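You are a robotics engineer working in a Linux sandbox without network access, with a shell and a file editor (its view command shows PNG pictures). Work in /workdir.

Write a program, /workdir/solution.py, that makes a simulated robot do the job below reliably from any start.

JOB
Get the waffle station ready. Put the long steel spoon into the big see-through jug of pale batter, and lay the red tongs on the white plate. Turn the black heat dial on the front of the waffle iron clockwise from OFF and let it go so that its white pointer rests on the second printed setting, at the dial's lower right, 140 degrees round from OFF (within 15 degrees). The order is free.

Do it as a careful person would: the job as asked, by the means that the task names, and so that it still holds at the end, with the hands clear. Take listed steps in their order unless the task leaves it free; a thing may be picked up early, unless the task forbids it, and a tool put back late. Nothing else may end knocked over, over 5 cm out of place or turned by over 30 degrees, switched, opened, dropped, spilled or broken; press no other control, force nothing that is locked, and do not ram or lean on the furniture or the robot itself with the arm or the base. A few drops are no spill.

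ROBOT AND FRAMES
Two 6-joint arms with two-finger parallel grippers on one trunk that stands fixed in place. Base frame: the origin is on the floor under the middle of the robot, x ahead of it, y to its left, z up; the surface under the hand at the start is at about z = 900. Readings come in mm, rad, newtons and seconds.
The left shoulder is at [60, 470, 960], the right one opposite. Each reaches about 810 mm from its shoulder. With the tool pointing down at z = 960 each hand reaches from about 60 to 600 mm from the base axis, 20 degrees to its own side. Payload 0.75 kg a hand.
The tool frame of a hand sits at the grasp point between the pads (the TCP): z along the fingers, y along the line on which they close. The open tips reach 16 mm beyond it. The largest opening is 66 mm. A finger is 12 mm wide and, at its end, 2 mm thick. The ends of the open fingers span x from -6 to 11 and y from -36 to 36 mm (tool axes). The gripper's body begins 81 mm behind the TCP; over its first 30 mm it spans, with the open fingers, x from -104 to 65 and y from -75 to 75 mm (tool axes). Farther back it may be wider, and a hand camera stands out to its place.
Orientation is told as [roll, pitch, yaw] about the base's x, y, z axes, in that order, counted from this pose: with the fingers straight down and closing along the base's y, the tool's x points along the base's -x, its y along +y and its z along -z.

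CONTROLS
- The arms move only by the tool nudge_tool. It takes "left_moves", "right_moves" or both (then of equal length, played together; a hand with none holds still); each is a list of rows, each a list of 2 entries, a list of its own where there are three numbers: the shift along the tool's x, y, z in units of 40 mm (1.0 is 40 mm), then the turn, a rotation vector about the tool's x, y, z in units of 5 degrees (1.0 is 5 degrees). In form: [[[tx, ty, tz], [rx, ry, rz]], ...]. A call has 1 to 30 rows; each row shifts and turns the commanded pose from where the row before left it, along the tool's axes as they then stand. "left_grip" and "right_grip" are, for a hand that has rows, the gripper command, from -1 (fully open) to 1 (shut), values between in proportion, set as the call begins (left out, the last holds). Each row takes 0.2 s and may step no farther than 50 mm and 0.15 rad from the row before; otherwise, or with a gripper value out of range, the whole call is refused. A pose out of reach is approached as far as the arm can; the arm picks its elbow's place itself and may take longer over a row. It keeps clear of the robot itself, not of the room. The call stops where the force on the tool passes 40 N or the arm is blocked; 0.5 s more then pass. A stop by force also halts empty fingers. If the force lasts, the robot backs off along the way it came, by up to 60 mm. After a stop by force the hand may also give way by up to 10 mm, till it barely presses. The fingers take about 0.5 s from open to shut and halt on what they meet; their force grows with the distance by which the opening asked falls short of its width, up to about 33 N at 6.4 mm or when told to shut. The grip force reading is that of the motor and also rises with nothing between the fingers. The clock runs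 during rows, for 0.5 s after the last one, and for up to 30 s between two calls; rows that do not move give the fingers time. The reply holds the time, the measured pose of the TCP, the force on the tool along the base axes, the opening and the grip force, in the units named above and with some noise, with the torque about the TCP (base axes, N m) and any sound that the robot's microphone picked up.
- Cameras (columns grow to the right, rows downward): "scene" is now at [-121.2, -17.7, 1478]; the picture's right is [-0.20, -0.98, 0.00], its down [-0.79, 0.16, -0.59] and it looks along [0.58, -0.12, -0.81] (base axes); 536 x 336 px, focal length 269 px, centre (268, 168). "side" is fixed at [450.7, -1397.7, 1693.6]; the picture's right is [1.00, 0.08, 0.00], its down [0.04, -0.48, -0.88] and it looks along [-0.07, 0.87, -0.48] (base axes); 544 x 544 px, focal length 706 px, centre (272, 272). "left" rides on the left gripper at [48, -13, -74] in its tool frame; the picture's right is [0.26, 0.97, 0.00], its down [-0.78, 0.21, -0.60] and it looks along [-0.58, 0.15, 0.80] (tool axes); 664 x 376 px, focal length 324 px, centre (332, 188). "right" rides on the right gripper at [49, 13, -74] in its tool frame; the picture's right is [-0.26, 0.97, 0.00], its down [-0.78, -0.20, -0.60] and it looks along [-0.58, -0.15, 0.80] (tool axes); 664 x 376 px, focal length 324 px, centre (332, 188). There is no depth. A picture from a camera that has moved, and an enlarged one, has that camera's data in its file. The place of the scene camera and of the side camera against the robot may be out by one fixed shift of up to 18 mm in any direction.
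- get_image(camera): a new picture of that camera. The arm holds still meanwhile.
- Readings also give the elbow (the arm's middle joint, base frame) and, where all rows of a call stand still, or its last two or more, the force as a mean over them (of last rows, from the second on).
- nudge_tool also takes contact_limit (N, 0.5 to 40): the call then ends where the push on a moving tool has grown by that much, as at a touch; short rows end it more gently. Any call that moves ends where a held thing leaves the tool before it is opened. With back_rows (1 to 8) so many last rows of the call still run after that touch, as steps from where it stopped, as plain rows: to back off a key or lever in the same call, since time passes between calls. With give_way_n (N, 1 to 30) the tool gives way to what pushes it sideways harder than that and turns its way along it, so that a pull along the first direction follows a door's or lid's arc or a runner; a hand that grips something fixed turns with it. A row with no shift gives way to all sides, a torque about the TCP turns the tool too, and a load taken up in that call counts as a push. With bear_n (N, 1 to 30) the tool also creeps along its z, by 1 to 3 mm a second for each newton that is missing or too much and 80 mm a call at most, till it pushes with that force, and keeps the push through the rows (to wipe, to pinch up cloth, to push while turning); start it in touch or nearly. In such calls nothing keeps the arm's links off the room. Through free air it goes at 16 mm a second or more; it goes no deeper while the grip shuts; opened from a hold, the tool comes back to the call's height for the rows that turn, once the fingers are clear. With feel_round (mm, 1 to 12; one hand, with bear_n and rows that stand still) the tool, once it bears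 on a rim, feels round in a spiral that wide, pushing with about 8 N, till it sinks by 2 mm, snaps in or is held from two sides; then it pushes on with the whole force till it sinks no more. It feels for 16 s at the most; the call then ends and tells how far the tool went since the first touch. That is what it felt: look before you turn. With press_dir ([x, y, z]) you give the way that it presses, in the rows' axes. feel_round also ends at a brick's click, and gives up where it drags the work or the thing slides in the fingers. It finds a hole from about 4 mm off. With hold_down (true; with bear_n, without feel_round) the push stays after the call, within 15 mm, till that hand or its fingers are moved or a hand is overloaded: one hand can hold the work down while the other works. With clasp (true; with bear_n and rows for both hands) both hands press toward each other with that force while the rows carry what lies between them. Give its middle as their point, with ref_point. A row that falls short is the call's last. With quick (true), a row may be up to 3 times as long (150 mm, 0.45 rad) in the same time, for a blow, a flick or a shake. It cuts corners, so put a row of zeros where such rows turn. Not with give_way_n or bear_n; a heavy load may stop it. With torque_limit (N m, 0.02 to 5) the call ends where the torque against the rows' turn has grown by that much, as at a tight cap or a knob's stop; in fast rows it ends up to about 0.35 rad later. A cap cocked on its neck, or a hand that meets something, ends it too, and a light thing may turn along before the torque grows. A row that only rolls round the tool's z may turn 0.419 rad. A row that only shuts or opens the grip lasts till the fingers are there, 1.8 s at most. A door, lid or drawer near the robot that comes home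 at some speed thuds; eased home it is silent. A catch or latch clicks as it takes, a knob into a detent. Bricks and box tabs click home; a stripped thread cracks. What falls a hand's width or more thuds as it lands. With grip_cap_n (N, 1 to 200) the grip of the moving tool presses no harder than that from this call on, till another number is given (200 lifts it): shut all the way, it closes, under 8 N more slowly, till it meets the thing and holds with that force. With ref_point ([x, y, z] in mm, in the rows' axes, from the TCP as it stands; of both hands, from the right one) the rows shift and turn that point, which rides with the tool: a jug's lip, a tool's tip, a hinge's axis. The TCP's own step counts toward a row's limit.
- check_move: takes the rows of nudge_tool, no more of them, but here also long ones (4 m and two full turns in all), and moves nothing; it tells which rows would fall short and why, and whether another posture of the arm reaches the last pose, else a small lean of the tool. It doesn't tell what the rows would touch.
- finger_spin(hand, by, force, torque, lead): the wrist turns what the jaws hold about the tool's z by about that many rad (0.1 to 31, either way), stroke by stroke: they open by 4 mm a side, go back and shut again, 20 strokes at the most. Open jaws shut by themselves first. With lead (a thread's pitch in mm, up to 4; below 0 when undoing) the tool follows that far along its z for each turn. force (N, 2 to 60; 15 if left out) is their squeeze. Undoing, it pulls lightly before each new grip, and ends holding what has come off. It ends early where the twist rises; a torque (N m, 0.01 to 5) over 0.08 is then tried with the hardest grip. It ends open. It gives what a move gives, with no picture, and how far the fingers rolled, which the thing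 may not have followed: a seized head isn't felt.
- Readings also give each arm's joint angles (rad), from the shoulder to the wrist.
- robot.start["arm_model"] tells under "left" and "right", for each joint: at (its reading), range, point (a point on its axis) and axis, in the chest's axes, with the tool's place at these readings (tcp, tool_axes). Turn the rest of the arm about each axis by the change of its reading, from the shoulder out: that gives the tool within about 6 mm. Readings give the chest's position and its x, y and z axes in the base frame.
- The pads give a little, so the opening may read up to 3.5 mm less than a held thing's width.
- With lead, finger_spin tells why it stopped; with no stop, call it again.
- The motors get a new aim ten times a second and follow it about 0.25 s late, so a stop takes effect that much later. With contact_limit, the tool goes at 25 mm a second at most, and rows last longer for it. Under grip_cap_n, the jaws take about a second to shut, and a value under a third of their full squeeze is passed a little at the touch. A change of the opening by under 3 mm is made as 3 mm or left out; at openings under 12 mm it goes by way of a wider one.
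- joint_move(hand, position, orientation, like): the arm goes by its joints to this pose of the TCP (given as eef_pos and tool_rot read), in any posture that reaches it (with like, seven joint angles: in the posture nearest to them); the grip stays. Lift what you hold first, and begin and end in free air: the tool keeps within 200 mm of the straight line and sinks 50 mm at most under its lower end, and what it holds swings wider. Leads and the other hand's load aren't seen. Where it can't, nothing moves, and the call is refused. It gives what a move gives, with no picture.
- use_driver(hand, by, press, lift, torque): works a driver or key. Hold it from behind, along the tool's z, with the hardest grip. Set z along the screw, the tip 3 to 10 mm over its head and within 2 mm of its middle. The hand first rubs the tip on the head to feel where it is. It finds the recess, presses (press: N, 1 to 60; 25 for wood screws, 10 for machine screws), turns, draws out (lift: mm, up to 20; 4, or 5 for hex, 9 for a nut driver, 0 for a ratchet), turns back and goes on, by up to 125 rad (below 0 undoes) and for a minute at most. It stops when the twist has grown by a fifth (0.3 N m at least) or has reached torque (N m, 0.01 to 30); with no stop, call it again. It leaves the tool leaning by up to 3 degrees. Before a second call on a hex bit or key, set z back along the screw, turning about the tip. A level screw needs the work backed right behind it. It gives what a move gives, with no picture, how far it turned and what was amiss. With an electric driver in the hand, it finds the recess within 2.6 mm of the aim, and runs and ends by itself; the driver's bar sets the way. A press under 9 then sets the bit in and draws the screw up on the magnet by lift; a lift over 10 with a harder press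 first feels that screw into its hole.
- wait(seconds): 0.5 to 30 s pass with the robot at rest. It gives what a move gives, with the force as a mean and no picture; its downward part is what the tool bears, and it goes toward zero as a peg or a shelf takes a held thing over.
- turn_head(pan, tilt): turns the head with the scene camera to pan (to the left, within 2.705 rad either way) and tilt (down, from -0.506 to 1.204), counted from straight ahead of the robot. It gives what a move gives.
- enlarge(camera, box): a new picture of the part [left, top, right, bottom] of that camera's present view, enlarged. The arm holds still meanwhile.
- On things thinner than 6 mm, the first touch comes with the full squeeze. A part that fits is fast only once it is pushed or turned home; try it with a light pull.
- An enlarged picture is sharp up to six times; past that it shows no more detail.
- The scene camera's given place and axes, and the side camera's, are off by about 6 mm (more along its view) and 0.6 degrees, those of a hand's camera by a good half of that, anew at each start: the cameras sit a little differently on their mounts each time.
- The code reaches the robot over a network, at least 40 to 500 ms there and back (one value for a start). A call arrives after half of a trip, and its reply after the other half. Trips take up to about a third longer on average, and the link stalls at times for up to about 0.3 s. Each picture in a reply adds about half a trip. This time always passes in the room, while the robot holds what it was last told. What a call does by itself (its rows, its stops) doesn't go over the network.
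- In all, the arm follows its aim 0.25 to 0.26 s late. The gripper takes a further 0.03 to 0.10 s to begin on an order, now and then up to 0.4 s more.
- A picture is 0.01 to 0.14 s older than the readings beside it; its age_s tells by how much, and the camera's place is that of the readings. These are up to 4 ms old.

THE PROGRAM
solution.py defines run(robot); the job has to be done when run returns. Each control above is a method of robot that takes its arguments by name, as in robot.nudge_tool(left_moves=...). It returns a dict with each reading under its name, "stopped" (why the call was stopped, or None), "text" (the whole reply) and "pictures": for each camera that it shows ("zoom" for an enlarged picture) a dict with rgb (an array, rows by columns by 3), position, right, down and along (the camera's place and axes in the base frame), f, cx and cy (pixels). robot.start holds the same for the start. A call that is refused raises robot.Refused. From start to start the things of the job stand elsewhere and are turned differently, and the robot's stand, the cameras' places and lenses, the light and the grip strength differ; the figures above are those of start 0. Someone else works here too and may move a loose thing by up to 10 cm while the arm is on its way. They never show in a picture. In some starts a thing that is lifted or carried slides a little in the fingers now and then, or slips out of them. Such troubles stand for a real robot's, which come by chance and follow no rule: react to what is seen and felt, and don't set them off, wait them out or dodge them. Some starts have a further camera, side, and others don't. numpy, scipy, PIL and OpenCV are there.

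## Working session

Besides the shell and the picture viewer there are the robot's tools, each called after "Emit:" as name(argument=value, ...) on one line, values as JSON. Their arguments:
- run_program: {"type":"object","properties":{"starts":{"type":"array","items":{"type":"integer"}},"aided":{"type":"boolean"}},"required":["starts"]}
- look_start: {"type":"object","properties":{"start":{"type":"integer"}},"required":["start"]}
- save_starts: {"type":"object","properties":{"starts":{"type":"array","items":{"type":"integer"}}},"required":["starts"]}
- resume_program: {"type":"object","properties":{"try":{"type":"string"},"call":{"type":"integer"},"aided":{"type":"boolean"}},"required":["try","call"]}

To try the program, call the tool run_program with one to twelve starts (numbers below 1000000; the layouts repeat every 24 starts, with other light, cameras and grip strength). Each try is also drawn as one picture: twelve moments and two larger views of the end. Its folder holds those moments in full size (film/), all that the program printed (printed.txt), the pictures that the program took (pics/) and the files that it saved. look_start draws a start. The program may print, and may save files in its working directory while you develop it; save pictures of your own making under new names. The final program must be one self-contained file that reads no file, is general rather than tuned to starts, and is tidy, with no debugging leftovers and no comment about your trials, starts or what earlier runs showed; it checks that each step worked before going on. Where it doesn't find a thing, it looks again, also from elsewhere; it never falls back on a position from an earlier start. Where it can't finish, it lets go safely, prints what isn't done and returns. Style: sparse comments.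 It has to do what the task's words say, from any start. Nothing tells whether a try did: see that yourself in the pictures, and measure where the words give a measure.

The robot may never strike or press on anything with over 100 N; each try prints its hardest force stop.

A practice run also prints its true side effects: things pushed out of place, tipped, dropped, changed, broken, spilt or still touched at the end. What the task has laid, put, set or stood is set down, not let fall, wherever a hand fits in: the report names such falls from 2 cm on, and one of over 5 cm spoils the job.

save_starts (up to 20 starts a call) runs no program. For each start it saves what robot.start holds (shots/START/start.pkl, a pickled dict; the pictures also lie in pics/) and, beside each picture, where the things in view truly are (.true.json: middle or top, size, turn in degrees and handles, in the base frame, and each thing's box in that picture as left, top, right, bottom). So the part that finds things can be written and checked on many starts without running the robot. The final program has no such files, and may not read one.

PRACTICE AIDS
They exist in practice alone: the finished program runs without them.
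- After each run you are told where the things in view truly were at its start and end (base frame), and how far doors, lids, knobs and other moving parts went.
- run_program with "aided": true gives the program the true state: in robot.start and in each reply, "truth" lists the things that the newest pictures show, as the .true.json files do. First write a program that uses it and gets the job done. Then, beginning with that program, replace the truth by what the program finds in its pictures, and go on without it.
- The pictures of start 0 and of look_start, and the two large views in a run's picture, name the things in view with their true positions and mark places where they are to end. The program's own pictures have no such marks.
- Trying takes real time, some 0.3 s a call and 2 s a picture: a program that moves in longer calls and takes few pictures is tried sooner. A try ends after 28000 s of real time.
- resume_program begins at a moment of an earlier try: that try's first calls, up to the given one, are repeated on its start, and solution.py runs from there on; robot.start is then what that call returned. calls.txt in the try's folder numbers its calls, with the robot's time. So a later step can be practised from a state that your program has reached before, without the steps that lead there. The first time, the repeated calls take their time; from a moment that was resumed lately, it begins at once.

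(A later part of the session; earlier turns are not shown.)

View /tmp/a.png

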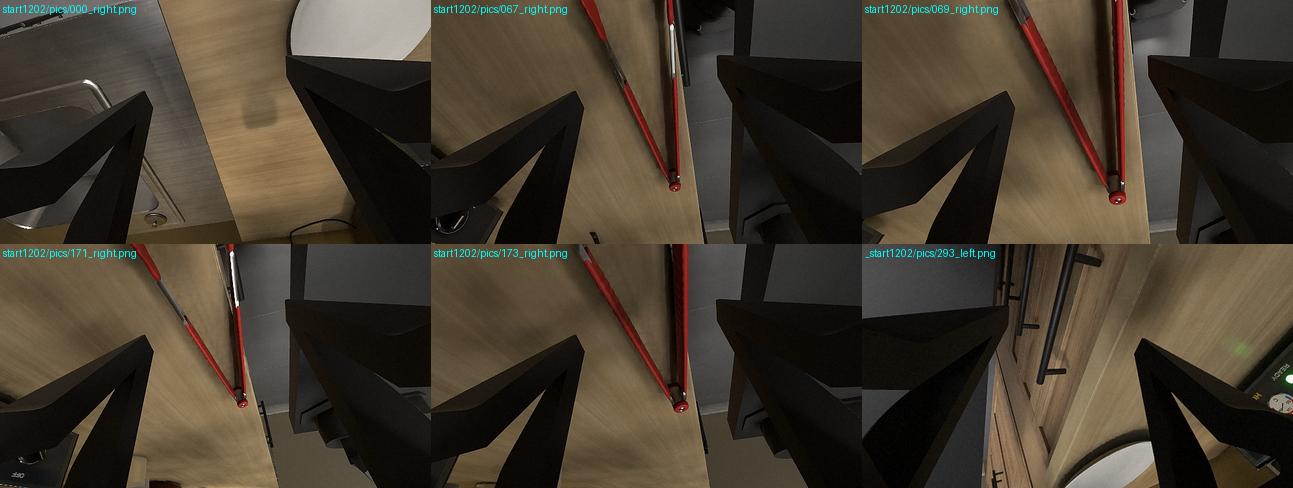

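```bash
cd /workdir && ls && cat t34.py && cat data.py && wc -l src/*.py
```

```text
build.sh
data.py
dial.sh
dv.py
e1.py
e2.py
e3.py
e4.py
e5.py
e6.py
e7.py
ed.py
final.py
final_034.py
fing.npy
log.sh
mont.py
mount.npy
near.pkl
panel_avg.npy
pics
runs
shots
solution.py
src
src_031
src_034
src_old
start0
sum.sh
t1.py
t10.py
t11.py
t12.py
t13.py
t14.py
t15.py
t16.py
t17.py
t18.py
t19.py
t2.py
t20.py
t21.py
t22.py
t23.py
t24.py
t25.py
t26.py
t27.py
t28.py
t29.py
t3.py
t30.py
t31.py
t32.py
t33.py
t34.py
t4.py
t5.py
t6.py
t7.py
t8.py
t9.py
v
from dv import *
from data import surveys
import json
o=[]
for i in range(24):
    d=f'shots/{i}'
    s=pickle.load(open(d+'/start.pkl','rb')); v=View(s['pictures']['scene'])
    tr={t['name']:t for t in json.load(open(glob.glob(d+'/pics/*scene.true.json')[0]))}
    if 'waffle heat dial' not in tr: continue
    dx=tr['waffle heat dial']['centre'][0]
    xs=np.arange(120,360,1.);P=grid(xs,np.arange(-200,300,10),[900]).reshape(len(xs),-1,3)
    pr=np.nanmedian(v.sample(v.channel([.4,.4,.2]),P),1); g=pr[4:]-pr[:-4]
    o.append((i,round(dx),xs[2+np.nanargmax(np.abs(g))]))
    if i in(0,2,8,21):
        P=grid(np.arange(400,100,-1.),np.arange(300,-300,-1.),[900]).reshape(300,600,3)
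        im=np.stack([np.nan_to_num(v.sample(np.ascontiguousarray(v.rgb[...,c]),P)) for c in range(3)],-1)*1.5
        for x in (200,250,300): im[400-x,::4]=[0,255,0]
        cv2.imwrite(f'/tmp/e{i}.png',np.uint8(np.clip(im,0,255))[...,::-1])
print(o)
import glob,pickle,json,cv2,numpy as np
def surveys():
    for f in sorted(glob.glob('runs/009_*/D.pkl')+glob.glob('runs/010_*/D.pkl')):
        yield int(f.split('start')[1].split('/')[0]),pickle.load(open(f,'rb'))
def load(p):
    c={k:(np.array(v) if isinstance(v,list) else v) for k,v in json.load(open(p+'.json')).items()}; c['rgb']=cv2.imread(p+'.png')[...,::-1].copy(); return c
  167 src/a_head.py
  458 src/b_see.py
  200 src/c_arm.py
  482 src/d_job.py
   35 src/dbg.py
   27 src/x1.py
   26 src/x2.py
   30 src/x3.py
   49 src/x4.py
   18 src/x5.py
   17 src/x6.py
   20 src/x_com.py
   38 src/x_fric.py
   70 src/x_lib.py
   26 src/x_spoon.py
 1663 total
```

```bash
cd /workdir && cat src/a_head.py src/b_see.py
```

```text
"""Waffle station: spoon into the batter jug, tongs onto the plate, heat dial to its second setting.

Lengths are in mm and angles in rad. A pose is a 4 x 4 matrix in the base frame.
"""
import itertools
from collections import Counter, namedtuple
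from contextlib import suppress

import cv2
import numpy as np
from numpy.linalg import inv, norm
from scipy.optimize import least_squares
from scipy.spatial.transform import Rotation

DEG = np.pi / 180
X, Y, Z = np.eye(3)
DOWN = np.diag([-1.0, 1.0, -1.0])
COUNTER, COUNTER_EDGE = 900.0, 200.0

# The things, in their own frames.
SPOON_PROFILE = np.array([  # along, half width, height
    [-94, 0, 2], [-92, 4, 2], [-86, 6, 2], [-65, 6, 2], [-50, 5.3, 4], [-30, 4.5, 7.5], [0, 3.5, 12],
    [25, 2.8, 15], [32, 3, 15], [38, 11, 15], [48, 17.5, 14], [62, 19.5, 12], [76, 17, 11], [88, 10, 11],
    [94, 0, 11]])
SPOON_HOLD, SPOON_SHAFT = np.array([-24, 0, 8.4]), np.array([0.989, 0, 0.148])
TONGS_SLEEVE, TONGS_BLADE, TONGS_BALANCE = (-109, 35), (79, 135), 6
PLATE_RADIUS, PLATE_HEIGHT = 99.3, 19
JUG_FOOT, JUG_MOUTH, JUG_HEIGHT, JUG_HANDLE, JUG_FLOOR, BATTER = 42.5, 53.3, 144, 88, 6, 62
PANEL_WORDS = [  # text, right of the dial, above it, width, height
    ("OFF", 0, 32.3, 15.2, 6.0), ("160", 29.3, 11.0, 14.5, 6.8), ("190", 20.0, -24.7, 14.7, 6.8),
    ("220", -15.7, -27.9, 15.0, 6.8), ("HEAT", 80.7, -28.9, 25.0, 6.8), ("READY", 118.9, -28.9, 30.4, 6.8),
    ("WAFFLE", 77.1, 8.9, 23.9, 4.7), ("BAKER", 101.3, 8.9, 19.9, 4.7), ("DONE", 202.6, 22.5, 24.7, 6.6),
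    ("HOT", 177.7, -26.9, 25.0, 8.8), ("PLATES", 216.8, -26.9, 45.7, 8.8)]
DIAL_HEIGHT, RING_RADIUS, RING_FRONT, FIN_HOLD, FIN_FRONT = 64, 19.4, 5, 17.3, 21.2
POINTER = (1.2, 14.6)
DIAL_GOAL = 140 * DEG

# What the arms keep clear of: boxes (low, high) and a radius by which their sides are rounded out.
SOLIDS = {
    "spoon": [((-95, -15, 0), (95, 15, 18), 5)],
    "tongs": [((-145, -30, 0), (135, 30, 30), 5)],
    "plate": [((0, 0, 0), (0, 0, PLATE_HEIGHT), PLATE_RADIUS)],
    "jug": [((0, 0, 0), (0, 0, JUG_HEIGHT), JUG_HANDLE)],
    "dial": [((0, -272, -64), (400, 50, 48), 0),  # the iron's body
             ((50, -210, 0), (400, 15, 216), 0),  # its lid
             ((-25, -165, 111), (60, -35, 171), 0),  # the lid's handle
             ((55, 570, -64), (400, 900, 450), 0),  # the blender
             ((150, -900, -64), (400, 900, 900), 0)]}  # what stands along the wall

# The hand, in the tool frame.
TIP = np.array([3.0, 0.0, 16.0])
FINGER_OUTLINE = np.array([[14.3, 45.2, -14], [8.0, 32.7, 16], [-1.9, 32.4, 15.3], [-11.9, 35.05, -14]])
HAND_BOXES = [((-25, -45, -81), (31, 45, -50)), ((-25, -75, -104), (25, 75, -81)),
              ((25, -30, -95), (65, 30, -72)), ((-108, -22, -140), (-25, 22, -95)),
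              ((-30, -30, -220), (30, 30, -104))]
FINGER_BOX = ((-6, -36, -20), (11, 36, 16))
FULL_GAP, EMPTY_GAP = 66.0, 0.5
STILL = [[0, 0, 0], [0, 0, 0]]

# The arm. Its joints are: swing, lean, elbow, forearm roll, wrist bend, hand roll.
SHOULDER = np.array([60.0, 470.0, 960.0])
UPPER_ARM, FOREARM, WRIST, FOREARM_RADIUS = 305.9, 300.0, 199.7, 35
JOINT_LOW = np.array([-2.95, -1.5, 0.15, -2.95, 0.15, -2.95])
JOINT_HIGH = np.array([2.95, 1.4, 2.6, 2.95, 2.18, 2.95])
JOINT_COMFORT = np.array([0.2, 0.2, 0.3, 0.2, 0.15, 0.15])
JOINT_PLAY = np.array([0.3, 2.45, 1.0, 0.2, 0.35, 0.2]) * DEG  # with the wrist 500 mm out


class Trouble(Exception):
    """A step did not work out."""


# ---------------------------------------------------------------- geometry

def turn(vector):
    return Rotation.from_rotvec(vector).as_matrix()


def pose(place=(0, 0, 0), axes=np.eye(3)):
    """One pose, or a stack of them."""
    result = np.zeros(np.broadcast_shapes(np.shape(place)[:-1], np.shape(axes)[:-2]) + (4, 4))
    result[..., :3, :3], result[..., :3, 3], result[..., 3, 3] = axes, place, 1
    return result


def lying(x, y, yaw=0.0, z=COUNTER):
    return pose([x, y, z], turn(yaw * Z))


def at(frame, points):
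    points = np.asarray(points, float)
    if points.ndim == 1:
        return frame[..., :3, :3] @ points + frame[..., :3, 3]
    return points @ np.swapaxes(frame[..., :3, :3], -1, -2) + frame[..., None, :3, 3]


def shifted(frame, shift):
    return pose(shift) @ frame


def swung(angle, point, axis=Y):
    return pose(point, turn(angle * axis)) @ pose(-point)


def turn_of(frame):
    return Rotation.from_matrix(frame[..., :3, :3]).as_rotvec()


def apart(a, b):
    return norm((a - b)[..., :3, 3], axis=-1)


def unit(vector):
    return vector / norm(vector, axis=-1, keepdims=True)


def grid(*ranges):
    return np.stack(np.meshgrid(*ranges, indexing="ij"), -1).reshape(-1, len(ranges))


def box_points(low, high):
    return grid(*(np.linspace(a, b, int((b - a) // 60) + 2) for a, b in zip(low, high)))


def circle(centres, radius, height, angles):
    offsets = np.stack(np.broadcast_arrays(radius * np.cos(angles), radius * np.sin(angles), height), -1)
    return centres[:, None] + offsets


def distance(points, solids):
    """How far each point is from the nearest solid; below zero inside one."""
    nearest = np.full(points.shape[:-1], np.inf)
    for frame, low, high, radius in solids:
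        local = at(inv(frame), points)
        x, y, z = np.moveaxis(np.maximum(low - local, local - high), -1, 0)
        nearest = np.minimum(nearest, beyond_corner(beyond_corner(x, y) - radius, z))
    return nearest


def beyond_corner(a, b):
    return np.hypot(np.maximum(a, 0), np.maximum(b, 0)) + np.minimum(np.maximum(a, b), 0)


def best_of(score, options):
    values = np.concatenate([score(options[i:i + 2000]) for i in range(0, len(options), 2000)])
    return options[np.argmax(values)], values.max()


def climb(score, start, steps, rounds=3):
    """Pattern search with shrinking steps."""
    pattern = grid(*[np.array([0, -1, 1, -2, 2]) * step for step in steps])
    for k in range(rounds):
        start, value = best_of(score, start + pattern * 0.5 ** k)
    return start, value


def adjust(score, frame, shifts, turns=(), rounds=3):
    """The best pose near a given one, searched in steps of these shifts and turns (base axes)."""
    steps = np.array([np.r_[shift, 0, 0, 0] for shift in shifts] + [np.r_[0, 0, 0, spin] for spin in turns])

    def moved(amounts):
        twist = amounts @ steps
        return pose(frame[:3, 3] + twist[..., :3], turn(twist[..., 3:]) @ frame[:3, :3])

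    return moved(climb(lambda p: score(moved(p)), np.zeros(len(steps)), np.ones(len(steps)), rounds)[0])


# ---------------------------------------------------------------- seeing

class View:
    """A picture with its camera. Pixels that are hidden or out of the picture sample as NaN."""

    def __init__(self, picture, doubt=0.6 * DEG):
        self.doubt = doubt  # how far the camera's axes may be off
        self.rgb = np.asarray(picture["rgb"], np.float32)
        self.origin = np.array(picture["position"], float)
        self.axes = np.array([picture["right"], picture["down"], picture["along"]], float)
        self.f = picture["f"]
        self.centre = np.array([picture["cx"], picture["cy"]]) - 0.5
        self.hidden = np.zeros(self.rgb.shape[:2], bool)

    def pixels(self, points):
        local = (points - self.origin) @ self.axes.T
        return self.centre + self.f * local[..., :2] / np.maximum(local[..., 2:], 1.0)

    def scale(self, point):
        return self.f / norm(point - self.origin)

    def ray(self, point):
        return unit(point - self.origin)

    def axes_at(self, point):
        """Two directions across the line of sight to a point and the one along it."""
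        ray = self.ray(point)
        sideways = unit(np.cross(ray, Z))
        return np.array([sideways, np.cross(ray, sideways), ray])

    def level(self, frame, z, point):
        """The pose slid to height z along the line of sight to one of its points."""
        ray = self.ray(at(frame, point))
        return shifted(frame, ray * (z - frame[2, 3]) / ray[2])

    def channel(self, weights, blur=0.8):
        logs = np.log(cv2.GaussianBlur(self.rgb, (0, 0), max(blur, 0.5)) + 6)
        return np.where(self.hidden, np.nan, logs @ np.float32(weights)).astype(np.float32)

    def sample(self, image, points):
        return lookup(image, self.pixels(points))

    def across(self, image, curve, reach):
        """Samples on the left and on the right of a curve, as one walks along it in the picture."""
        pixels = self.pixels(curve)
        ahead = np.gradient(pixels, axis=-2)
        left = ahead[..., ::-1] * [reach, -reach] / (norm(ahead, axis=-1, keepdims=True) + 1e-9)
        return lookup(image, pixels + left), lookup(image, pixels - left)


def lookup(image, pixels):
    flat = np.clip(pixels, -9, 9999).astype(np.float32).reshape(-1, pixels.shape[-2], 2)
    values = cv2.remap(image, flat, None, cv2.INTER_LINEAR, borderValue=np.nan)
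    return values.reshape(pixels.shape[:-1])


def votes(contrast, clear):
    return np.nan_to_num(np.tanh(contrast / clear)).mean(-1)


def camera_offset(view, tool):
    """Where the hand's camera truly sits, in tool axes from its given place, by the open fingers' edges."""
    image = view.channel([0.5, 0.5, 0])
    edges = [(at(tool, np.linspace(a, b, 14)[1:-1] * [1, side, 1]), side)
             for side in (-1, 1) for a, b in zip(FINGER_OUTLINE, FINGER_OUTLINE[1:])]

    def score(offsets, reach):
        total = 0
        for edge, side in edges:
            left, right = view.across(image, edge - (offsets @ tool[:3, :3].T)[:, None], reach)
            total += votes(side * (right - left), 0.6)
        return total / len(edges)

    offset, _ = best_of(lambda p: score(p, 4), grid(*[np.arange(-12, 12.1, 1.2)] * 3))
    offset, _ = climb(lambda p: score(p, 2), offset, [0.6] * 3, 2)
    offset, _ = climb(lambda p: score(p, 0.7), offset, [0.3] * 3)
    return offset, score(offset[None], 3)[0]


def hide_fingers(view, tool, gap):
    back, front, heel, lower = FINGER_OUTLINE - [0, (FULL_GAP - gap) / 2, 0]
    outline = np.array([front + 2.4 * (back - front), front, heel, heel + 2.4 * (lower - heel)])
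    corners = np.vstack([outline, np.c_[outline[:, 0], np.full(4, gap / 2), outline[:, 2]]])
    mask = np.zeros(view.hidden.shape, np.uint8)
    for side in (-1, 1):
        cv2.fillPoly(mask, [cv2.convexHull(view.pixels(at(tool, corners * [1, side, 1])).astype(np.int32))], 1)
    view.hidden = cv2.dilate(mask, np.ones((11, 11), np.uint8)) > 0


def floor_plan(middle, span, cell=2.0):
    steps = np.arange(-span, span + 0.1, cell)
    return middle + grid(steps, steps, [0]).reshape(len(steps), len(steps), 3)


def sweep(plan, evidence, parts, middle, span, heading):
    """Likely poses of a shape on a floor plan; each part is a pair of inner and outer points."""
    allowed = (np.abs(plan - middle)[..., :2] <= span).all(-1)
    cell = plan[1, 0, 0] - plan[0, 0, 0]
    half = int(max(np.abs(outer[:, :2]).max() for _, outer in parts) * 1.1 / cell) + 2
    unseen = np.float32(np.isnan(evidence)) / 2
    evidence = cv2.GaussianBlur(np.nan_to_num(evidence), (0, 0), 0.8)
    found = []
    for yaw in np.arange(0, 360, 4) * DEG if heading is None else heading + np.arange(-12, 13, 3) * DEG:
        total = allowed.astype(np.float32)
        for part in parts:
            kernel = np.zeros((2 * half + 1,) * 2, np.float32)
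            for points, sign in zip(part, (1, -1)):
                index = np.rint(at(lying(0, 0, yaw), points)[:, :2] / cell).astype(int) + half
                np.add.at(kernel, tuple(index.T), sign / len(points))
            response = cv2.filter2D(evidence, -1, kernel, borderType=cv2.BORDER_CONSTANT)
            if heading is not None:
                response += cv2.filter2D(unseen, -1, np.maximum(kernel, 0))
            total *= np.maximum(response, 0) + 0.05
        peak = np.unravel_index(np.argmax(total), total.shape)
        found.append((total[peak], *plan[peak][:2], yaw))
    return [lying(*entry[1:], middle[2]) for entry in sorted(found, reverse=True)[:5]]


def spoon_edge(margin, first=-94, last=94):
    """Points round the spoon's outline, that much outside it."""
    along, width, height = SPOON_PROFILE.T
    length = np.r_[0, np.cumsum(np.hypot(np.diff(along), np.diff(width)))]
    stations = np.r_[0.5:9:1.0, 10:length[-1]:4.0]
    side = np.stack([np.interp(stations, length, v) for v in (along, width, height)], -1)
    normal = np.cross(Z, np.gradient(side, axis=0))
    keep = (side[:, 0] >= first) & (side[:, 0] <= last)
    side = (side + margin * normal / norm(normal, axis=1, keepdims=True))[keep]
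    return np.vstack([side, side * [1, -1, 1]])


def spoon_contrast(view, near):
    """A function that gives the contrast along the outline of a spoon at each of some poses."""
    image = view.channel([0.25, 0.15, 0.6], 0.5 * view.scale(near))

    def contrast(frames, margin):
        outer, inner = (view.sample(image, at(frames, spoon_edge(m))) for m in (margin, -margin))
        return np.maximum(outer - inner, 0.5 * (inner - outer))

    return contrast


def fit_spoon(view, frame, depth=8.0):
    """The spoon's pose near a guess, how well it fits and which share of the outline is in view."""
    contrast = spoon_contrast(view, frame[:3, 3])
    ray = depth * view.ray(frame[:3, 3])
    frame = adjust(lambda f: votes(contrast(f, 3), 0.5), frame, [3 * X, 3 * Y, ray], [2.5 * DEG * Z], 2)
    frame = adjust(lambda f: votes(contrast(f, 1.5), 0.6), frame, [X, Y, ray / 2], [0.7 * DEG * Z])
    final = contrast(frame, 2.5)
    seen = np.isfinite(final).mean()
    return frame, votes(final, 0.3) / max(seen, 0.1), seen


def find_spoon(view, middle, span, heading=None):
    plan = floor_plan(middle + 9 * Z, span + 110)
    tone = view.sample(view.channel([0.25, 0.15, 0.6], 0.8 * view.scale(middle)), plan)
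    if np.isfinite(tone).sum() < 2000:
        return None, 0
    filled = np.uint8(np.nan_to_num(tone, nan=np.nanmedian(tone)) * 45)
    darker = cv2.medianBlur(filled, 41) / np.float32(45) - tone
    evidence = np.clip(np.maximum(darker, -0.7 * darker) / 0.4, 0, 1) * (1 - view.sample(redness(view), plan))
    parts = [(spoon_edge(-3, -84, 28), spoon_edge(6, -84, 28)), (spoon_edge(-4, 36), spoon_edge(6, 36))]
    fits = [fit_spoon(view, guess) for guess in sweep(plan, evidence, parts, middle, span, heading)]
    return max(((frame, fit * min(1, seen / 0.7)) for frame, fit, seen in fits), key=lambda found: found[1])


def redness(view, blur=0.8):
    excess = view.channel([1, -1.4, 0.4], 0.7)
    red = np.clip((excess - 0.35) / 0.25, 0, 1)
    spread = cv2.GaussianBlur(np.nan_to_num(red), (0, 0), max(blur, 0.5))
    return np.where(view.hidden, np.nan, spread).astype(np.float32)


def tongs_arms(along, outward=0.0):
    side = np.stack([along, 19.6 + 0.104 * along + outward, along * 0 + 15], -1)
    return np.vstack([side, side * [1, -1, 1]])


def fit_tongs(view, frame, depth=8.0):
    """The tongs' pose near a guess, how well it fits and which share of the red parts is in view."""
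    scale, ray = view.scale(frame[:3, 3]), view.ray(frame[:3, 3])
    soft, sharp = redness(view, 4 * scale), redness(view, 1.2 * scale)
    ends, inward = np.r_[TONGS_SLEEVE, TONGS_BLADE], np.array([1, -1, 1, -1])
    red = tongs_arms(np.r_[np.linspace(*TONGS_SLEEVE, 14), np.linspace(*TONGS_BLADE, 6), ends + 3 * inward])
    bare = tongs_arms(np.r_[(ends - 5 * inward)[1:], (ends - 10 * inward)[1:]])

    def score(frames):
        hits, misses = (view.sample(soft, at(frames, points)) for points in (red, bare))
        return np.nan_to_num(hits, nan=0.4).sum(-1) - np.nan_to_num(misses, nan=0.1).sum(-1)

    frame = adjust(score, frame, [4 * X, 4 * Y, depth * ray], [2.5 * DEG * Z], 4)
    final = view.sample(sharp, at(frame, red))
    seen = np.isfinite(final).mean()
    return frame, np.mean(final > 0.3) / max(seen, 0.1), seen


def find_tongs(view, middle, span, heading=None):
    plan = floor_plan(middle + 15 * Z, span + 150)
    sleeve, blade = np.linspace(*TONGS_SLEEVE, 30), np.linspace(*TONGS_BLADE, 12)
    parts = [(tongs_arms(sleeve), tongs_arms(sleeve, 18)),
             (tongs_arms(blade), np.vstack([tongs_arms(blade, 22), tongs_arms(blade, -28)]))]
    evidence = view.sample(redness(view, 2 * view.scale(middle)), plan)
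    if np.nansum(evidence) < 50:
        return None, 0
    fits = [fit_tongs(view, guess) for guess in sweep(plan, evidence, parts, middle, span, heading)]
    return max(((frame, fit * min(1, seen / 0.5)) for frame, fit, seen in fits), key=lambda found: found[1])


def held_tongs(view, near):
    """A function that tells how well shut tongs fit at each of some poses."""
    red = redness(view, 5 * view.scale(near))
    along = np.r_[np.linspace(-104, 30, 12), np.linspace(85, 128, 6), 47, 57, 67, 148]
    points = np.stack([along, 0 * along, 0 * along + 15], -1)
    weights = np.r_[np.ones(18), -np.ones(4)] / 30
    return lambda frames: np.nan_to_num(view.sample(red, at(frames, points))) @ weights


def held_spoon(view, near):
    """A function that tells how well the picture's edges follow the spoon's neck and bowl at each of some poses."""
    scale = view.scale(near)
    images = [view.channel(weights, 0.6 * scale) * scale / 8 for weights in ([0.4, 0.4, 0.2], [0.35, 0.15, -0.5])]
    grain = sum((cv2.Sobel(image, -1, 1, 0) + 1j * cv2.Sobel(image, -1, 0, 1)) ** 2 for image in images)
    grain /= np.abs(grain) + 0.05 ** 2
    real, imag = (cv2.GaussianBlur(np.float32(part), (0, 0), scale) for part in (grain.real, grain.imag))
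    edges = np.array(np.split(spoon_edge(0, -5), 2))
    rolls = [swung(roll * DEG, SPOON_HOLD, SPOON_SHAFT) for roll in (0, -90, 90)]  # it may turn flat to the pads

    def score(frames):
        pixels = view.pixels(at(frames[:, None], edges))
        wanted = (unit(np.gradient(pixels, axis=-2)) @ [1j, -1]) ** 2
        return np.nan_to_num(lookup(real, pixels) * wanted.real + lookup(imag, pixels) * wanted.imag).mean((1, 2))

    return lambda frames: np.max([score(frames @ roll) for roll in rolls], 0)


def fit_swing(view, frame, pinch, held, swings, assumed):
    """By which of these angles a held thing has swung about the pinch; as assumed unless another shows clearly."""
    score, steps = held(view, frame[:3, 3]), np.arange(-18, 18.1, 2.25)
    shifts = grid(steps, steps, [0]) @ view.axes_at(frame[:3, 3])
    fits = np.array([(score(shifted(frame @ swung(swing, pinch), shifts)) - norm(shifts, axis=1) / 500).max()
                     for swing in swings])
    DBG(' swing', swings[np.argmax(fits)] / DEG, fits.max(), fits[np.abs(swings - assumed) < 7 * DEG].max())
    clear = fits.max() > max(0.36, fits[np.abs(swings - assumed) < 7 * DEG].max() + 0.08)
    return swings[np.argmax(fits)] if clear else assumed


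def find_plate(view, middle, span):
    image = view.channel([-0.3, 0, 1.3])
    angles = np.linspace(0, 2 * np.pi, 60, endpoint=False)

    def contrast(frames, margin):
        inner, outer = (view.sample(image, circle(frames[:, :3, 3], PLATE_RADIUS + m, PLATE_HEIGHT, angles))
                        for m in (-margin, margin))
        return inner - outer

    frame, _ = best_of(lambda f: votes(contrast(f, 8), 0.4), pose(floor_plan(middle, span, 6).reshape(-1, 3)))
    ray = view.ray(frame[:3, 3])
    frame = adjust(lambda f: votes(contrast(f, 5), 0.6), frame, [4 * X, 4 * Y, 10 * ray], rounds=1)
    frame = adjust(lambda f: votes(contrast(f, 2), 1.0), frame, [2 * X, 2 * Y, 8 * ray], rounds=4)
    final = contrast(frame[None], 4)[0]
    return frame, votes(final, 0.3) / max(np.isfinite(final).mean(), 0.3)


def find_jug(view, middle, span):
    """The jug by its rim, the batter's edges and, unless it is seen from above, its walls and foot."""
    scale = view.scale(middle + BATTER * Z)
    blue, bright, yellow = (view.channel(w, 0.9 * scale) for w in ([0, 0.3, 0.7], [0.5, 0.5, 0], [0.5, 0.5, -1]))
    from_above = view.ray(middle)[2] < -0.93

    def ring(feet, height, angles, inset=0.0):
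        return circle(feet, JUG_FOOT + (JUG_MOUTH - JUG_FOOT) * height / JUG_HEIGHT - inset, height, angles)

    def score(frames, reach):
        def step(image, curve, clear):
            inner, outer = view.across(image, curve, reach * scale)
            return votes(inner - outer, clear)

        feet = frames[:, :3, 3]
        toward = np.arctan2(view.origin[1] - feet[:, 1], view.origin[0] - feet[:, 0])[:, None]
        near, around = toward + np.linspace(-70, 70, 14) * DEG, toward + np.arange(0, 360, 10) * DEG
        rim = ring(feet, JUG_HEIGHT, around)
        inner, outer = view.across(blue, rim, 1.3 * reach * scale)
        total = 2 * votes(view.sample(blue, rim) - 0.5 * (inner + outer) - 0.25 * np.abs(inner - outer), 0.05)
        if from_above:
            return (0.5 * total - step(yellow, rim, 0.1) + step(yellow, ring(feet, BATTER, around, 1.5), 0.1)) / 3
        total += step(bright, ring(feet, BATTER, near + np.pi, 1.5), 0.08)
        total += step(-yellow, ring(feet, BATTER, near, 1.5), 0.05) + step(bright, ring(feet, 4, near, 1), 0.1)
        for side in (-1, 1):
            wall = ring(feet, np.linspace(0.45, 0.95, 10) * JUG_HEIGHT, toward + side * 87 * DEG)
            total += 0.5 * side * step(blue, wall, 0.08)
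        return total / 6

    places = floor_plan(middle, span, 3).reshape(-1, 3)
    if from_above:
        places = np.vstack([places + rise * Z for rise in (-24, -8, 8, 24)])
    frame, _ = best_of(lambda f: score(f, 3), pose(places))
    frame = adjust(lambda f: score(f, 2.2), frame, [1.5 * X, 1.5 * Y, 8 * view.ray(frame[:3, 3])], rounds=4)
    return frame, score(frame[None], 2.2)[0]


def shaft_in_jug(view, jug):
    """How clearly a dark shaft runs from the batter up past the rim."""
    scale = view.scale(jug[:3, 3])
    image = view.channel([0.3, 0.4, 0.3], scale)
    share = np.linspace(0.1, 1.15, 16)[:, None]

    def score(params):
        low = np.c_[params[:, :2], np.full(len(params), BATTER)][:, None]
        high = circle(np.zeros((1, 3)), JUG_MOUTH - 4, JUG_HEIGHT, params[:, 2:])
        shaft = at(jug, low + share * (high - low))
        return votes(np.minimum(*view.across(image, shaft, 8 * scale)) - view.sample(image, shaft), 0.3)

    places = np.arange(-30, 31, 4.0)
    params, _ = best_of(score, grid(places, places, np.arange(0, 360, 4) * DEG))
    return climb(score, params, [1, 1, DEG])[1]


def lettering(text, width, height, cell):
    canvas = np.zeros((120, 90 * len(text)), np.uint8)
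    cv2.putText(canvas, text, (10, 100), cv2.FONT_HERSHEY_SIMPLEX, 3, 255, 12)
    left, top, w, h = cv2.boundingRect(canvas)
    size = (round(width / cell), round(height / cell))
    return cv2.resize(canvas[top:top + h, left:left + w], size, interpolation=cv2.INTER_AREA) / np.float32(255)


def panel_patch(view, image, dial, right, up, size, cell):
    """The picture laid flat on the iron's front, round a point given from the dial's axis."""
    rows, cols = ((np.arange(n) - (n - 1) / 2) * cell for n in size)
    local = grid([0], up - rows, -right - cols)[:, [0, 2, 1]].reshape(*size, 3)
    patch = view.sample(image, at(dial, local))
    known = np.isfinite(patch)
    patch = np.where(known, patch, np.median(patch[known]) if known.any() else 0).astype(np.float32)
    stroke = np.ones((int(4 / cell) | 1,) * 2, np.uint8)
    return np.minimum(cv2.morphologyEx(patch, cv2.MORPH_TOPHAT, stroke), 1.2) * known


def match(patch, template, blur):
    """How far right and up of the patch's middle the template fits best, in cells, and how well."""
    patch, template = (cv2.GaussianBlur(np.float32(a), (0, 0), blur) for a in (patch, template))
    patch[::2, ::2] += 0.05  # keeps blank areas from matching
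    result = cv2.matchTemplate(patch, template, cv2.TM_CCOEFF_NORMED)
    _, quality, _, (col, row) = cv2.minMaxLoc(result)
    return col - (result.shape[1] - 1) / 2, (result.shape[0] - 1) / 2 - row, quality


def rough_dials(view, image, middle, span):
    """Where the dial with its settings fits best, and where that with the words beside it does."""
    layout = np.zeros((81, 181), np.float32)
    for text, right, up, width, height in PANEL_WORDS[:6]:
        word = lettering(text, width, height, 1.0)
        row, col = round(40.5 - up - len(word) / 2), round(40.5 + right - word.shape[1] / 2)
        layout[row:row + len(word), col:col + word.shape[1]] = word
    layout[11:20, 106:174], layout[30:34, 106:174] = 0.35, 0.3  # the maker's name and the line under it
    ray = view.ray(middle)
    cv2.circle(layout, np.rint(40 + 8 * ray[1:] / ray[0]).astype(int).tolist(), 20, 1.0)  # the knob's shiny edge
    guesses = [pose(middle + depth * X) for depth in np.arange(-span, span, 0.04 * norm(middle - view.origin))]
    for template in (layout[:, :81], layout):
        width, found = template.shape[1], []
        for guess in guesses:
            patch = panel_patch(view, image, guess, (width - 81) / 2, 0, (161, width + 2 * span), 1.0)
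            right, up, quality = match(patch - cv2.blur(patch, (61, 1)), template, 1.8)
            found.append((quality, guess @ pose([0, -right, up])))
        yield max(found, key=lambda entry: entry[0])[1]


def fit_dial(view, image, start):
    dial, cell = start, 0.25
    for slack in (7, 3, 1.5):
        model, pixels = [], []
        for text, right, up, width, height in PANEL_WORDS:
            word = np.pad(lettering(text, width, height, cell), 8)
            size = tuple(n + 2 * int(slack / cell) for n in word.shape)
            dx, dy, quality = match(panel_patch(view, image, dial, right, up, size, cell), word, 2.5)
            spot = np.array([0, -right - dx * cell, up + dy * cell])
            corners = at(dial, spot + 0.35 * grid([0], [-width, width], [-height, height]))
            if quality > 0.62 and np.isfinite(view.sample(image, corners)).all():
                model.append([0, -right, up])
                pixels.append(view.pixels(at(dial, spot)))
        if len(model) < 3:
            return None, 0
        noise = 0.3 * view.scale(dial[:3, 3])

        def misfit(v):
            seen = view.pixels(at(start @ pose(v[:3], turn(v[3:])), model))
            return np.r_[(seen - pixels).ravel() / noise, v[3:] / view.doubt]

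        fit = least_squares(misfit, np.zeros(6), loss="soft_l1", x_scale=[1, 1, 1, DEG, DEG, DEG])
        dial = start @ pose(fit.x[:3], turn(fit.x[3:]))
    return dial, np.sum(norm(fit.fun[:-3].reshape(-1, 2), axis=1) < 3) / len(PANEL_WORDS)


def find_dial(view, middle, span):
    """The dial's pose (x into the panel, z to OFF) from the words that are printed round it."""
    image = view.channel([0.4, 0.6, 0], 0.25 * view.scale(middle))
    return max((fit_dial(view, image, start) for start in rough_dials(view, image, middle, span)),
               key=lambda found: found[1])


def dial_face(spots, out):
    """Points that far out from the panel, from complex numbers: up + right * 1j."""
    return np.stack([np.full(spots.shape, -out), -spots.imag, spots.real], -1)


def fit_knob(view, dial, pointer):
    """The dial's pose from close by, by its white pointer and the bright ring round its skirt, or None."""
    scale, axes = view.scale(dial[:3, 3]), view.axes_at(dial[:3, 3])
    soft, sharp = (view.channel([0.3, 0.4, 0.3], blur * scale) for blur in (0.8, 0.35))
    around, along = np.exp(1j * np.arange(0, 360, 8) * DEG), np.exp(1j * pointer)
    radii = np.linspace(*POINTER, 9)

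    def parts(frames, image):
        def tone(spots, out):
            return view.sample(image, at(frames, dial_face(spots, out)))

        outer, ring, inner = (tone((RING_RADIUS + step) * around, RING_FRONT) for step in (2, 0, -2))
        left, line, right = (tone((radii + 1j * step) * along, FIN_FRONT) for step in (-2.6, 0, 2.6))
        ends = line[:, [0, -1]] - tone(np.add(POINTER, [-2.5, 2.5]) * along, FIN_FRONT)
        return (votes(ring - 0.7 * inner - 0.3 * outer, 1.2), votes(line - np.maximum(left, right), 1.5),
                0.5 * votes(ends, 1.5))

    steps = np.arange(-15, 15.1, 0.75)
    dial, _ = best_of(lambda f: sum(parts(f, soft)), shifted(dial, grid(steps, steps, [-8, -4, 0, 4, 8]) @ axes))
    dial = adjust(lambda f: sum(parts(f, sharp)), dial, axes * [[0.4], [0.4], [1.5]])
    ring_fit, line_fit, _ = parts(dial[None], sharp)
    DBG(' knob', ring_fit[0], line_fit[0], _[0])
    return dial if ring_fit[0] > 0.1 and line_fit[0] > 0.3 else None


def read_dial(view, dial):
    """The pointer's angle clockwise from OFF, or None."""
    image = view.channel([0.3, 0.4, 0.3], 0.4 * view.scale(dial[:3, 3]))
    radii = np.linspace(1, 15, 10)

    def line(params, along, aside):
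        spot = (along + 1j * aside) * np.exp(1j * params[:, :1]) + params[:, 1:2] + 1j * params[:, 2:3]
        return view.sample(image, at(dial, dial_face(spot, FIN_FRONT)))

    def score(params):
        middle = line(params, radii, 0)
        ridge = middle - np.maximum(line(params, radii, 2.6), line(params, radii, -2.6))
        return votes(ridge, 1.5) + 0.3 * votes(middle - line(params, -4 - 0.7 * radii, 0), 1.5)

    offsets = np.arange(-3, 3.1, 0.75)
    params, _ = best_of(score, grid(np.arange(-30, 240, 3) * DEG, offsets, offsets))
    params, quality = climb(score, params, [1.5 * DEG, 0.3, 0.3])
    DBG('pointer', params[0] / DEG, params[1:], quality)
    return params[0] if quality > 0.35 else None


# The finder, the least quality that counts from afar and from a hand, the height at rest, the middle, the size.
Kind = namedtuple("Kind", "find least least_near height middle radius")
KINDS = {
    "dial": Kind(find_dial, 0.35, 0.26, COUNTER + DIAL_HEIGHT, -100 * Y, 190),
    "plate": Kind(find_plate, 0.7, 0.4, COUNTER, PLATE_HEIGHT * Z, 200),
    "jug": Kind(find_jug, 0.4, 0.3, COUNTER, 100 * Z, 200),
    "tongs": Kind(find_tongs, 0.78, 0.6, COUNTER, 15 * Z, 240),
    "spoon": Kind(find_spoon, 0.72, 0.55, COUNTER, 9 * Z, 190)}
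```

```bash
cd /workdir && cat src/c_arm.py
```

```text
# ---------------------------------------------------------------- moving

HAND_POINTS = np.vstack([box_points(*box) for box in HAND_BOXES])
FINGER_POINTS = box_points(*FINGER_BOX)
OUTLINES = {name: box_points(*SOLIDS[name][0][:2]) for name in ("tongs", "spoon")}


def about(axis, angles):
    return turn(np.multiply.outer(angles, axis))


class Arm:
    """One arm. Its readings are off from what the head camera sees by about `offset`."""

    def __init__(self, robot, name):
        self.robot, self.name = robot, name
        side = 1 if name == "left" else -1
        self.shoulder = SHOULDER * [1, side, 1]
        self.rest = pose([240, 560 * side, 1170], DOWN)
        self.offset, self.slack = np.zeros(3), 0
        self.load, self.grip = None, None
        self.note(robot.start)
        self.camera_shift, self.camera_trust = np.zeros(3), 0.5
        self.calibrate(robot.start["pictures"][name])

    def note(self, reply):
        axes = Rotation.from_euler("xyz", reply[self.name + "_tool_rot"]).as_matrix() @ DOWN
        self.tool = pose(reply[self.name + "_eef_pos"], axes)
        self.joints = self.solve(self.tool)
        self.gap = reply[self.name + "_finger_gap"]

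    def calibrate(self, picture):
        shift, trust = camera_offset(View(picture), self.tool)
        DBG('camera', self.name, shift, trust)
        if trust > self.camera_trust:
            self.camera_shift, self.camera_trust = shift, trust

    def view(self):
        picture = self.robot.get_image(camera=self.name)["pictures"][self.name]
        if self.camera_trust < 0.8 and self.gap > FULL_GAP - 1:
            self.calibrate(picture)
        view = View(picture, 4 * DEG)
        view.origin += self.tool[:3, :3] @ self.camera_shift
        hide_fingers(view, self.tool, self.gap)
        return view

    def wrist(self, tool):
        return at(tool, -WRIST * Z) - self.shoulder

    def solve(self, tool):
        wrist = self.wrist(tool)
        cosine = (norm(wrist, axis=-1) ** 2 - UPPER_ARM ** 2 - FOREARM ** 2) / (2 * UPPER_ARM * FOREARM)
        swing, elbow = np.arctan2(wrist[..., 1], wrist[..., 0]), np.arccos(np.clip(cosine, -1, 1))
        lean = (np.arctan2(norm(wrist[..., :2], axis=-1), wrist[..., 2])
                - np.arctan2(FOREARM * np.sin(elbow), UPPER_ARM + FOREARM * np.cos(elbow)))
        hand = about(Y, -lean - elbow) @ about(Z, -swing) @ tool[..., :3, :3]
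        return np.stack([swing, lean, elbow, np.arctan2(hand[..., 1, 2], hand[..., 0, 2]),
                         np.arccos(np.clip(hand[..., 2, 2], -1, 1)),
                         np.arctan2(hand[..., 2, 1], -hand[..., 2, 0])], -1)

    def forearm(self, joints):
        swing, lean, elbow = joints.T[:3]
        upper = pose(self.shoulder, about(Z, swing) @ about(Y, lean))
        return upper @ pose(UPPER_ARM * Z, about(Y, elbow)) @ pose(FOREARM * Z)

    def forward(self, joints):
        roll, bend, spin = joints.T[3:]
        return self.forearm(joints) @ pose(axes=about(Z, roll) @ about(Y, bend) @ about(Z, spin)) @ pose(WRIST * Z)

    def clearance(self, joints, solids, points=HAND_POINTS):
        hand = distance(at(self.forward(joints), points) - self.offset, solids)
        forearm = distance(at(self.forearm(joints), -np.outer(np.arange(0, 301, 60), Z)) - self.offset, solids)
        return np.minimum(hand.min(-1), forearm.min(-1) - FOREARM_RADIUS)

    def ease(self, tools, solids):
        """For poses as the head camera has them: 1 where reach and room are ample, 0 or less where they fail."""
        tools = shifted(tools, self.offset)
        joints = self.solve(tools)
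        ranges = (np.minimum(joints - JOINT_LOW, JOINT_HIGH - joints) / JOINT_COMFORT).min(-1)
        stretch = (UPPER_ARM + FOREARM - 10 - norm(self.wrist(tools), axis=-1)) / 35
        return np.minimum(np.min([ranges, stretch, (self.clearance(joints, solids) - 5) / 30], 0), 1)

    def send(self, rows, **options):
        reply = self.robot.nudge_tool(**{self.name + "_moves": rows}, **options)
        self.note(reply)
        if reply["stopped"]:
            self.slack = 0
        if self.load and self.gap < EMPTY_GAP:
            lost, self.load = self.load, None
            raise Trouble(f"the {lost} slipped out of the fingers")
        return reply["stopped"]

    def move(self, path, stride=30):
        """Go through joint positions. Friction gives each joint some play, which is taken up before each leg."""
        aims, slack = [self.joints - self.slack], self.slack
        for start, end in zip([self.joints, *path], path):
            play = JOINT_PLAY * [1, norm(self.wrist(self.forward(end))[:2]) / 500, 1, 1, 1, 1]
            slack = slack + np.minimum(np.abs(end - start) / (0.3 * DEG), 1) * ((end < start) * play - slack)
            aims += [start - slack, end - slack]
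        rows = []
        for start, end in zip(aims, aims[1:]):
            for count in itertools.count(1):
                tools = self.forward(np.linspace(start, end, count + 1))
                steps = inv(tools[:-1]) @ tools[1:]
                if norm(steps[:, :3, 3], axis=1).max() < stride and norm(turn_of(steps), axis=1).max() < 0.13:
                    break
            rows += np.stack([steps[:, :3, 3] / 40, turn_of(steps) / (5 * DEG)], 1).tolist()
        for first in range(0, len(rows), 30):
            stopped = self.send(rows[first:first + 30])
            if stopped:
                raise Trouble(f"the {self.name} arm was stopped: {stopped}")
        self.slack = slack + np.clip((self.joints - path[-1]) / 2, -0.2 * DEG, 0.2 * DEG)

    def line(self, goal, leeway=0.08):
        count = int(apart(goal, self.tool) // 40) + 1
        share = np.arange(1, count + 1)[:, None] / count
        step = inv(self.tool) @ goal
        path = self.solve(self.tool @ pose(share * step[:3, 3], turn(share * turn_of(step))))
        if np.any(path < JOINT_LOW - leeway) or np.any(path > JOINT_HIGH + leeway):
            raise Trouble(f"the {self.name} arm does not reach there")
        return path

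    def reach(self, goal, within, stride=20):
        """A straight move, repeated till the readings agree within so much along x, y and z."""
        for _ in range(4):
            self.move(self.line(goal), stride)
            DBG('   reach err', self.tool[:3, 3] - goal[:3, 3], turn_of(inv(goal) @ self.tool) / DEG)
            if norm((goal - self.tool)[:3, 3] / within) < 1:
                break

    def touch(self, expected, way, beyond):
        """Creep on till the tool rests on something; tells how far short of the expected pose it ends."""
        short = (expected - self.tool)[:3, 3] @ way
        for count in range(60):
            self.send([STILL] * 4, bear_n=5, press_dir=(way @ self.tool[:3, :3]).tolist())
            before, short = short, (expected - self.tool)[:3, 3] @ way
            if short < -beyond or count and before - short < 1:
                break
        self.slack = 0
        DBG('   touch', (self.tool - expected)[:3, 3])
        return short

    def travel(self, goal, solids):
        """A long move, drawn up and in as far as the things on the way demand."""
        ends = np.array([self.tool, goal])
        wrists = self.wrist(ends)
        points = np.vstack([HAND_POINTS, FINGER_POINTS])
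        if self.load:
            points = np.vstack([points, at(inv(self.grip), OUTLINES[self.load])])
        toward_start = (self.tool - goal)[:3, 3] * [1, 1, 0]
        detours, routes = [[]] + [[shifted(goal, share * toward_start)] for share in (0.4, 0.7, 1)], []
        for height, radius in itertools.product((0, 290, 350, 410, 470), (600, 480, 400, 320)):
            up = np.maximum(wrists[:, 2:], height)
            out = np.minimum(norm(wrists[:, :2], axis=1, keepdims=True), radius)
            out = np.minimum(out, np.sqrt(np.maximum(595 ** 2 - up ** 2, 100 ** 2)))
            via = shifted(ends, np.c_[unit(wrists[:, :2]) * out, up] - wrists)
            detours += [via[:1], via[1:], via]
        for middle in detours:
            path = self.solve(np.array([self.tool, *middle, goal]))
            path[1:-1] = np.clip(path[1:-1], JOINT_LOW, JOINT_HIGH)
            dense = np.vstack([np.linspace(a, b, int(np.abs(a - b).max() / 0.1) + 6) for a, b in zip(path, path[1:])])
            tips = self.forward(dense)[:, :3, 3]
            room = self.clearance(dense, solids, points)
            gone = np.r_[0, np.cumsum(norm(np.diff(tips, axis=0), axis=1))]
            wanted = np.minimum(50, np.minimum(room[0] + 0.2 * gone, room[-1] + 0.1 * (gone[-1] - gone)))
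            overhang = max(0, COUNTER_EDGE + 100 - tips[:, 0].min()) if self.load else 0
            cost = 30 * (wanted - room).max() + 4 * overhang + gone[-1] + 10 * len(middle)
            routes.append((cost + 20 * np.abs(np.diff(path, axis=0)).sum(), room.min(), path[1:]))
        _, room, path = min(routes, key=lambda route: route[0])
        DBG('  travel', self.name, room, self.forward(path)[:, :3, 3].round().tolist())
        self.move(path, 30 if self.load else 40)

    def back_off(self, shift):
        self.move(self.line(shifted(self.tool, shift), 0.2), 12)

    def roll(self, angle, pivot):
        """Roll the tool about a line through the pivot. A stop by force eases the strain, so it goes on."""
        goal = self.joints[5] + angle
        for _ in range(3):
            angle = goal - self.joints[5]
            count = int(abs(angle) / 0.12) + 1
            aim = self.solve(self.tool @ swung(angle, pivot, Z))
            if not self.send([[[0, 0, 0], [0, 0, angle / count / (5 * DEG)]]] * count, ref_point=pivot.tolist()):
                self.slack += self.joints - aim
                return
            if self.gap < EMPTY_GAP:
                return

    def open_to(self, gap):
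        self.load = None
        self.send([STILL] * 2, **{self.name + "_grip": 1 - 2 * min(gap, FULL_GAP) / FULL_GAP})

    def shut(self, force, widest):
        for _ in range(3):
            if not self.send([STILL] * 6, grip_cap_n=force, **{self.name + "_grip": 1}):
                break
        if not EMPTY_GAP < self.gap < widest:
            raise Trouble("the fingers found no proper hold")
```

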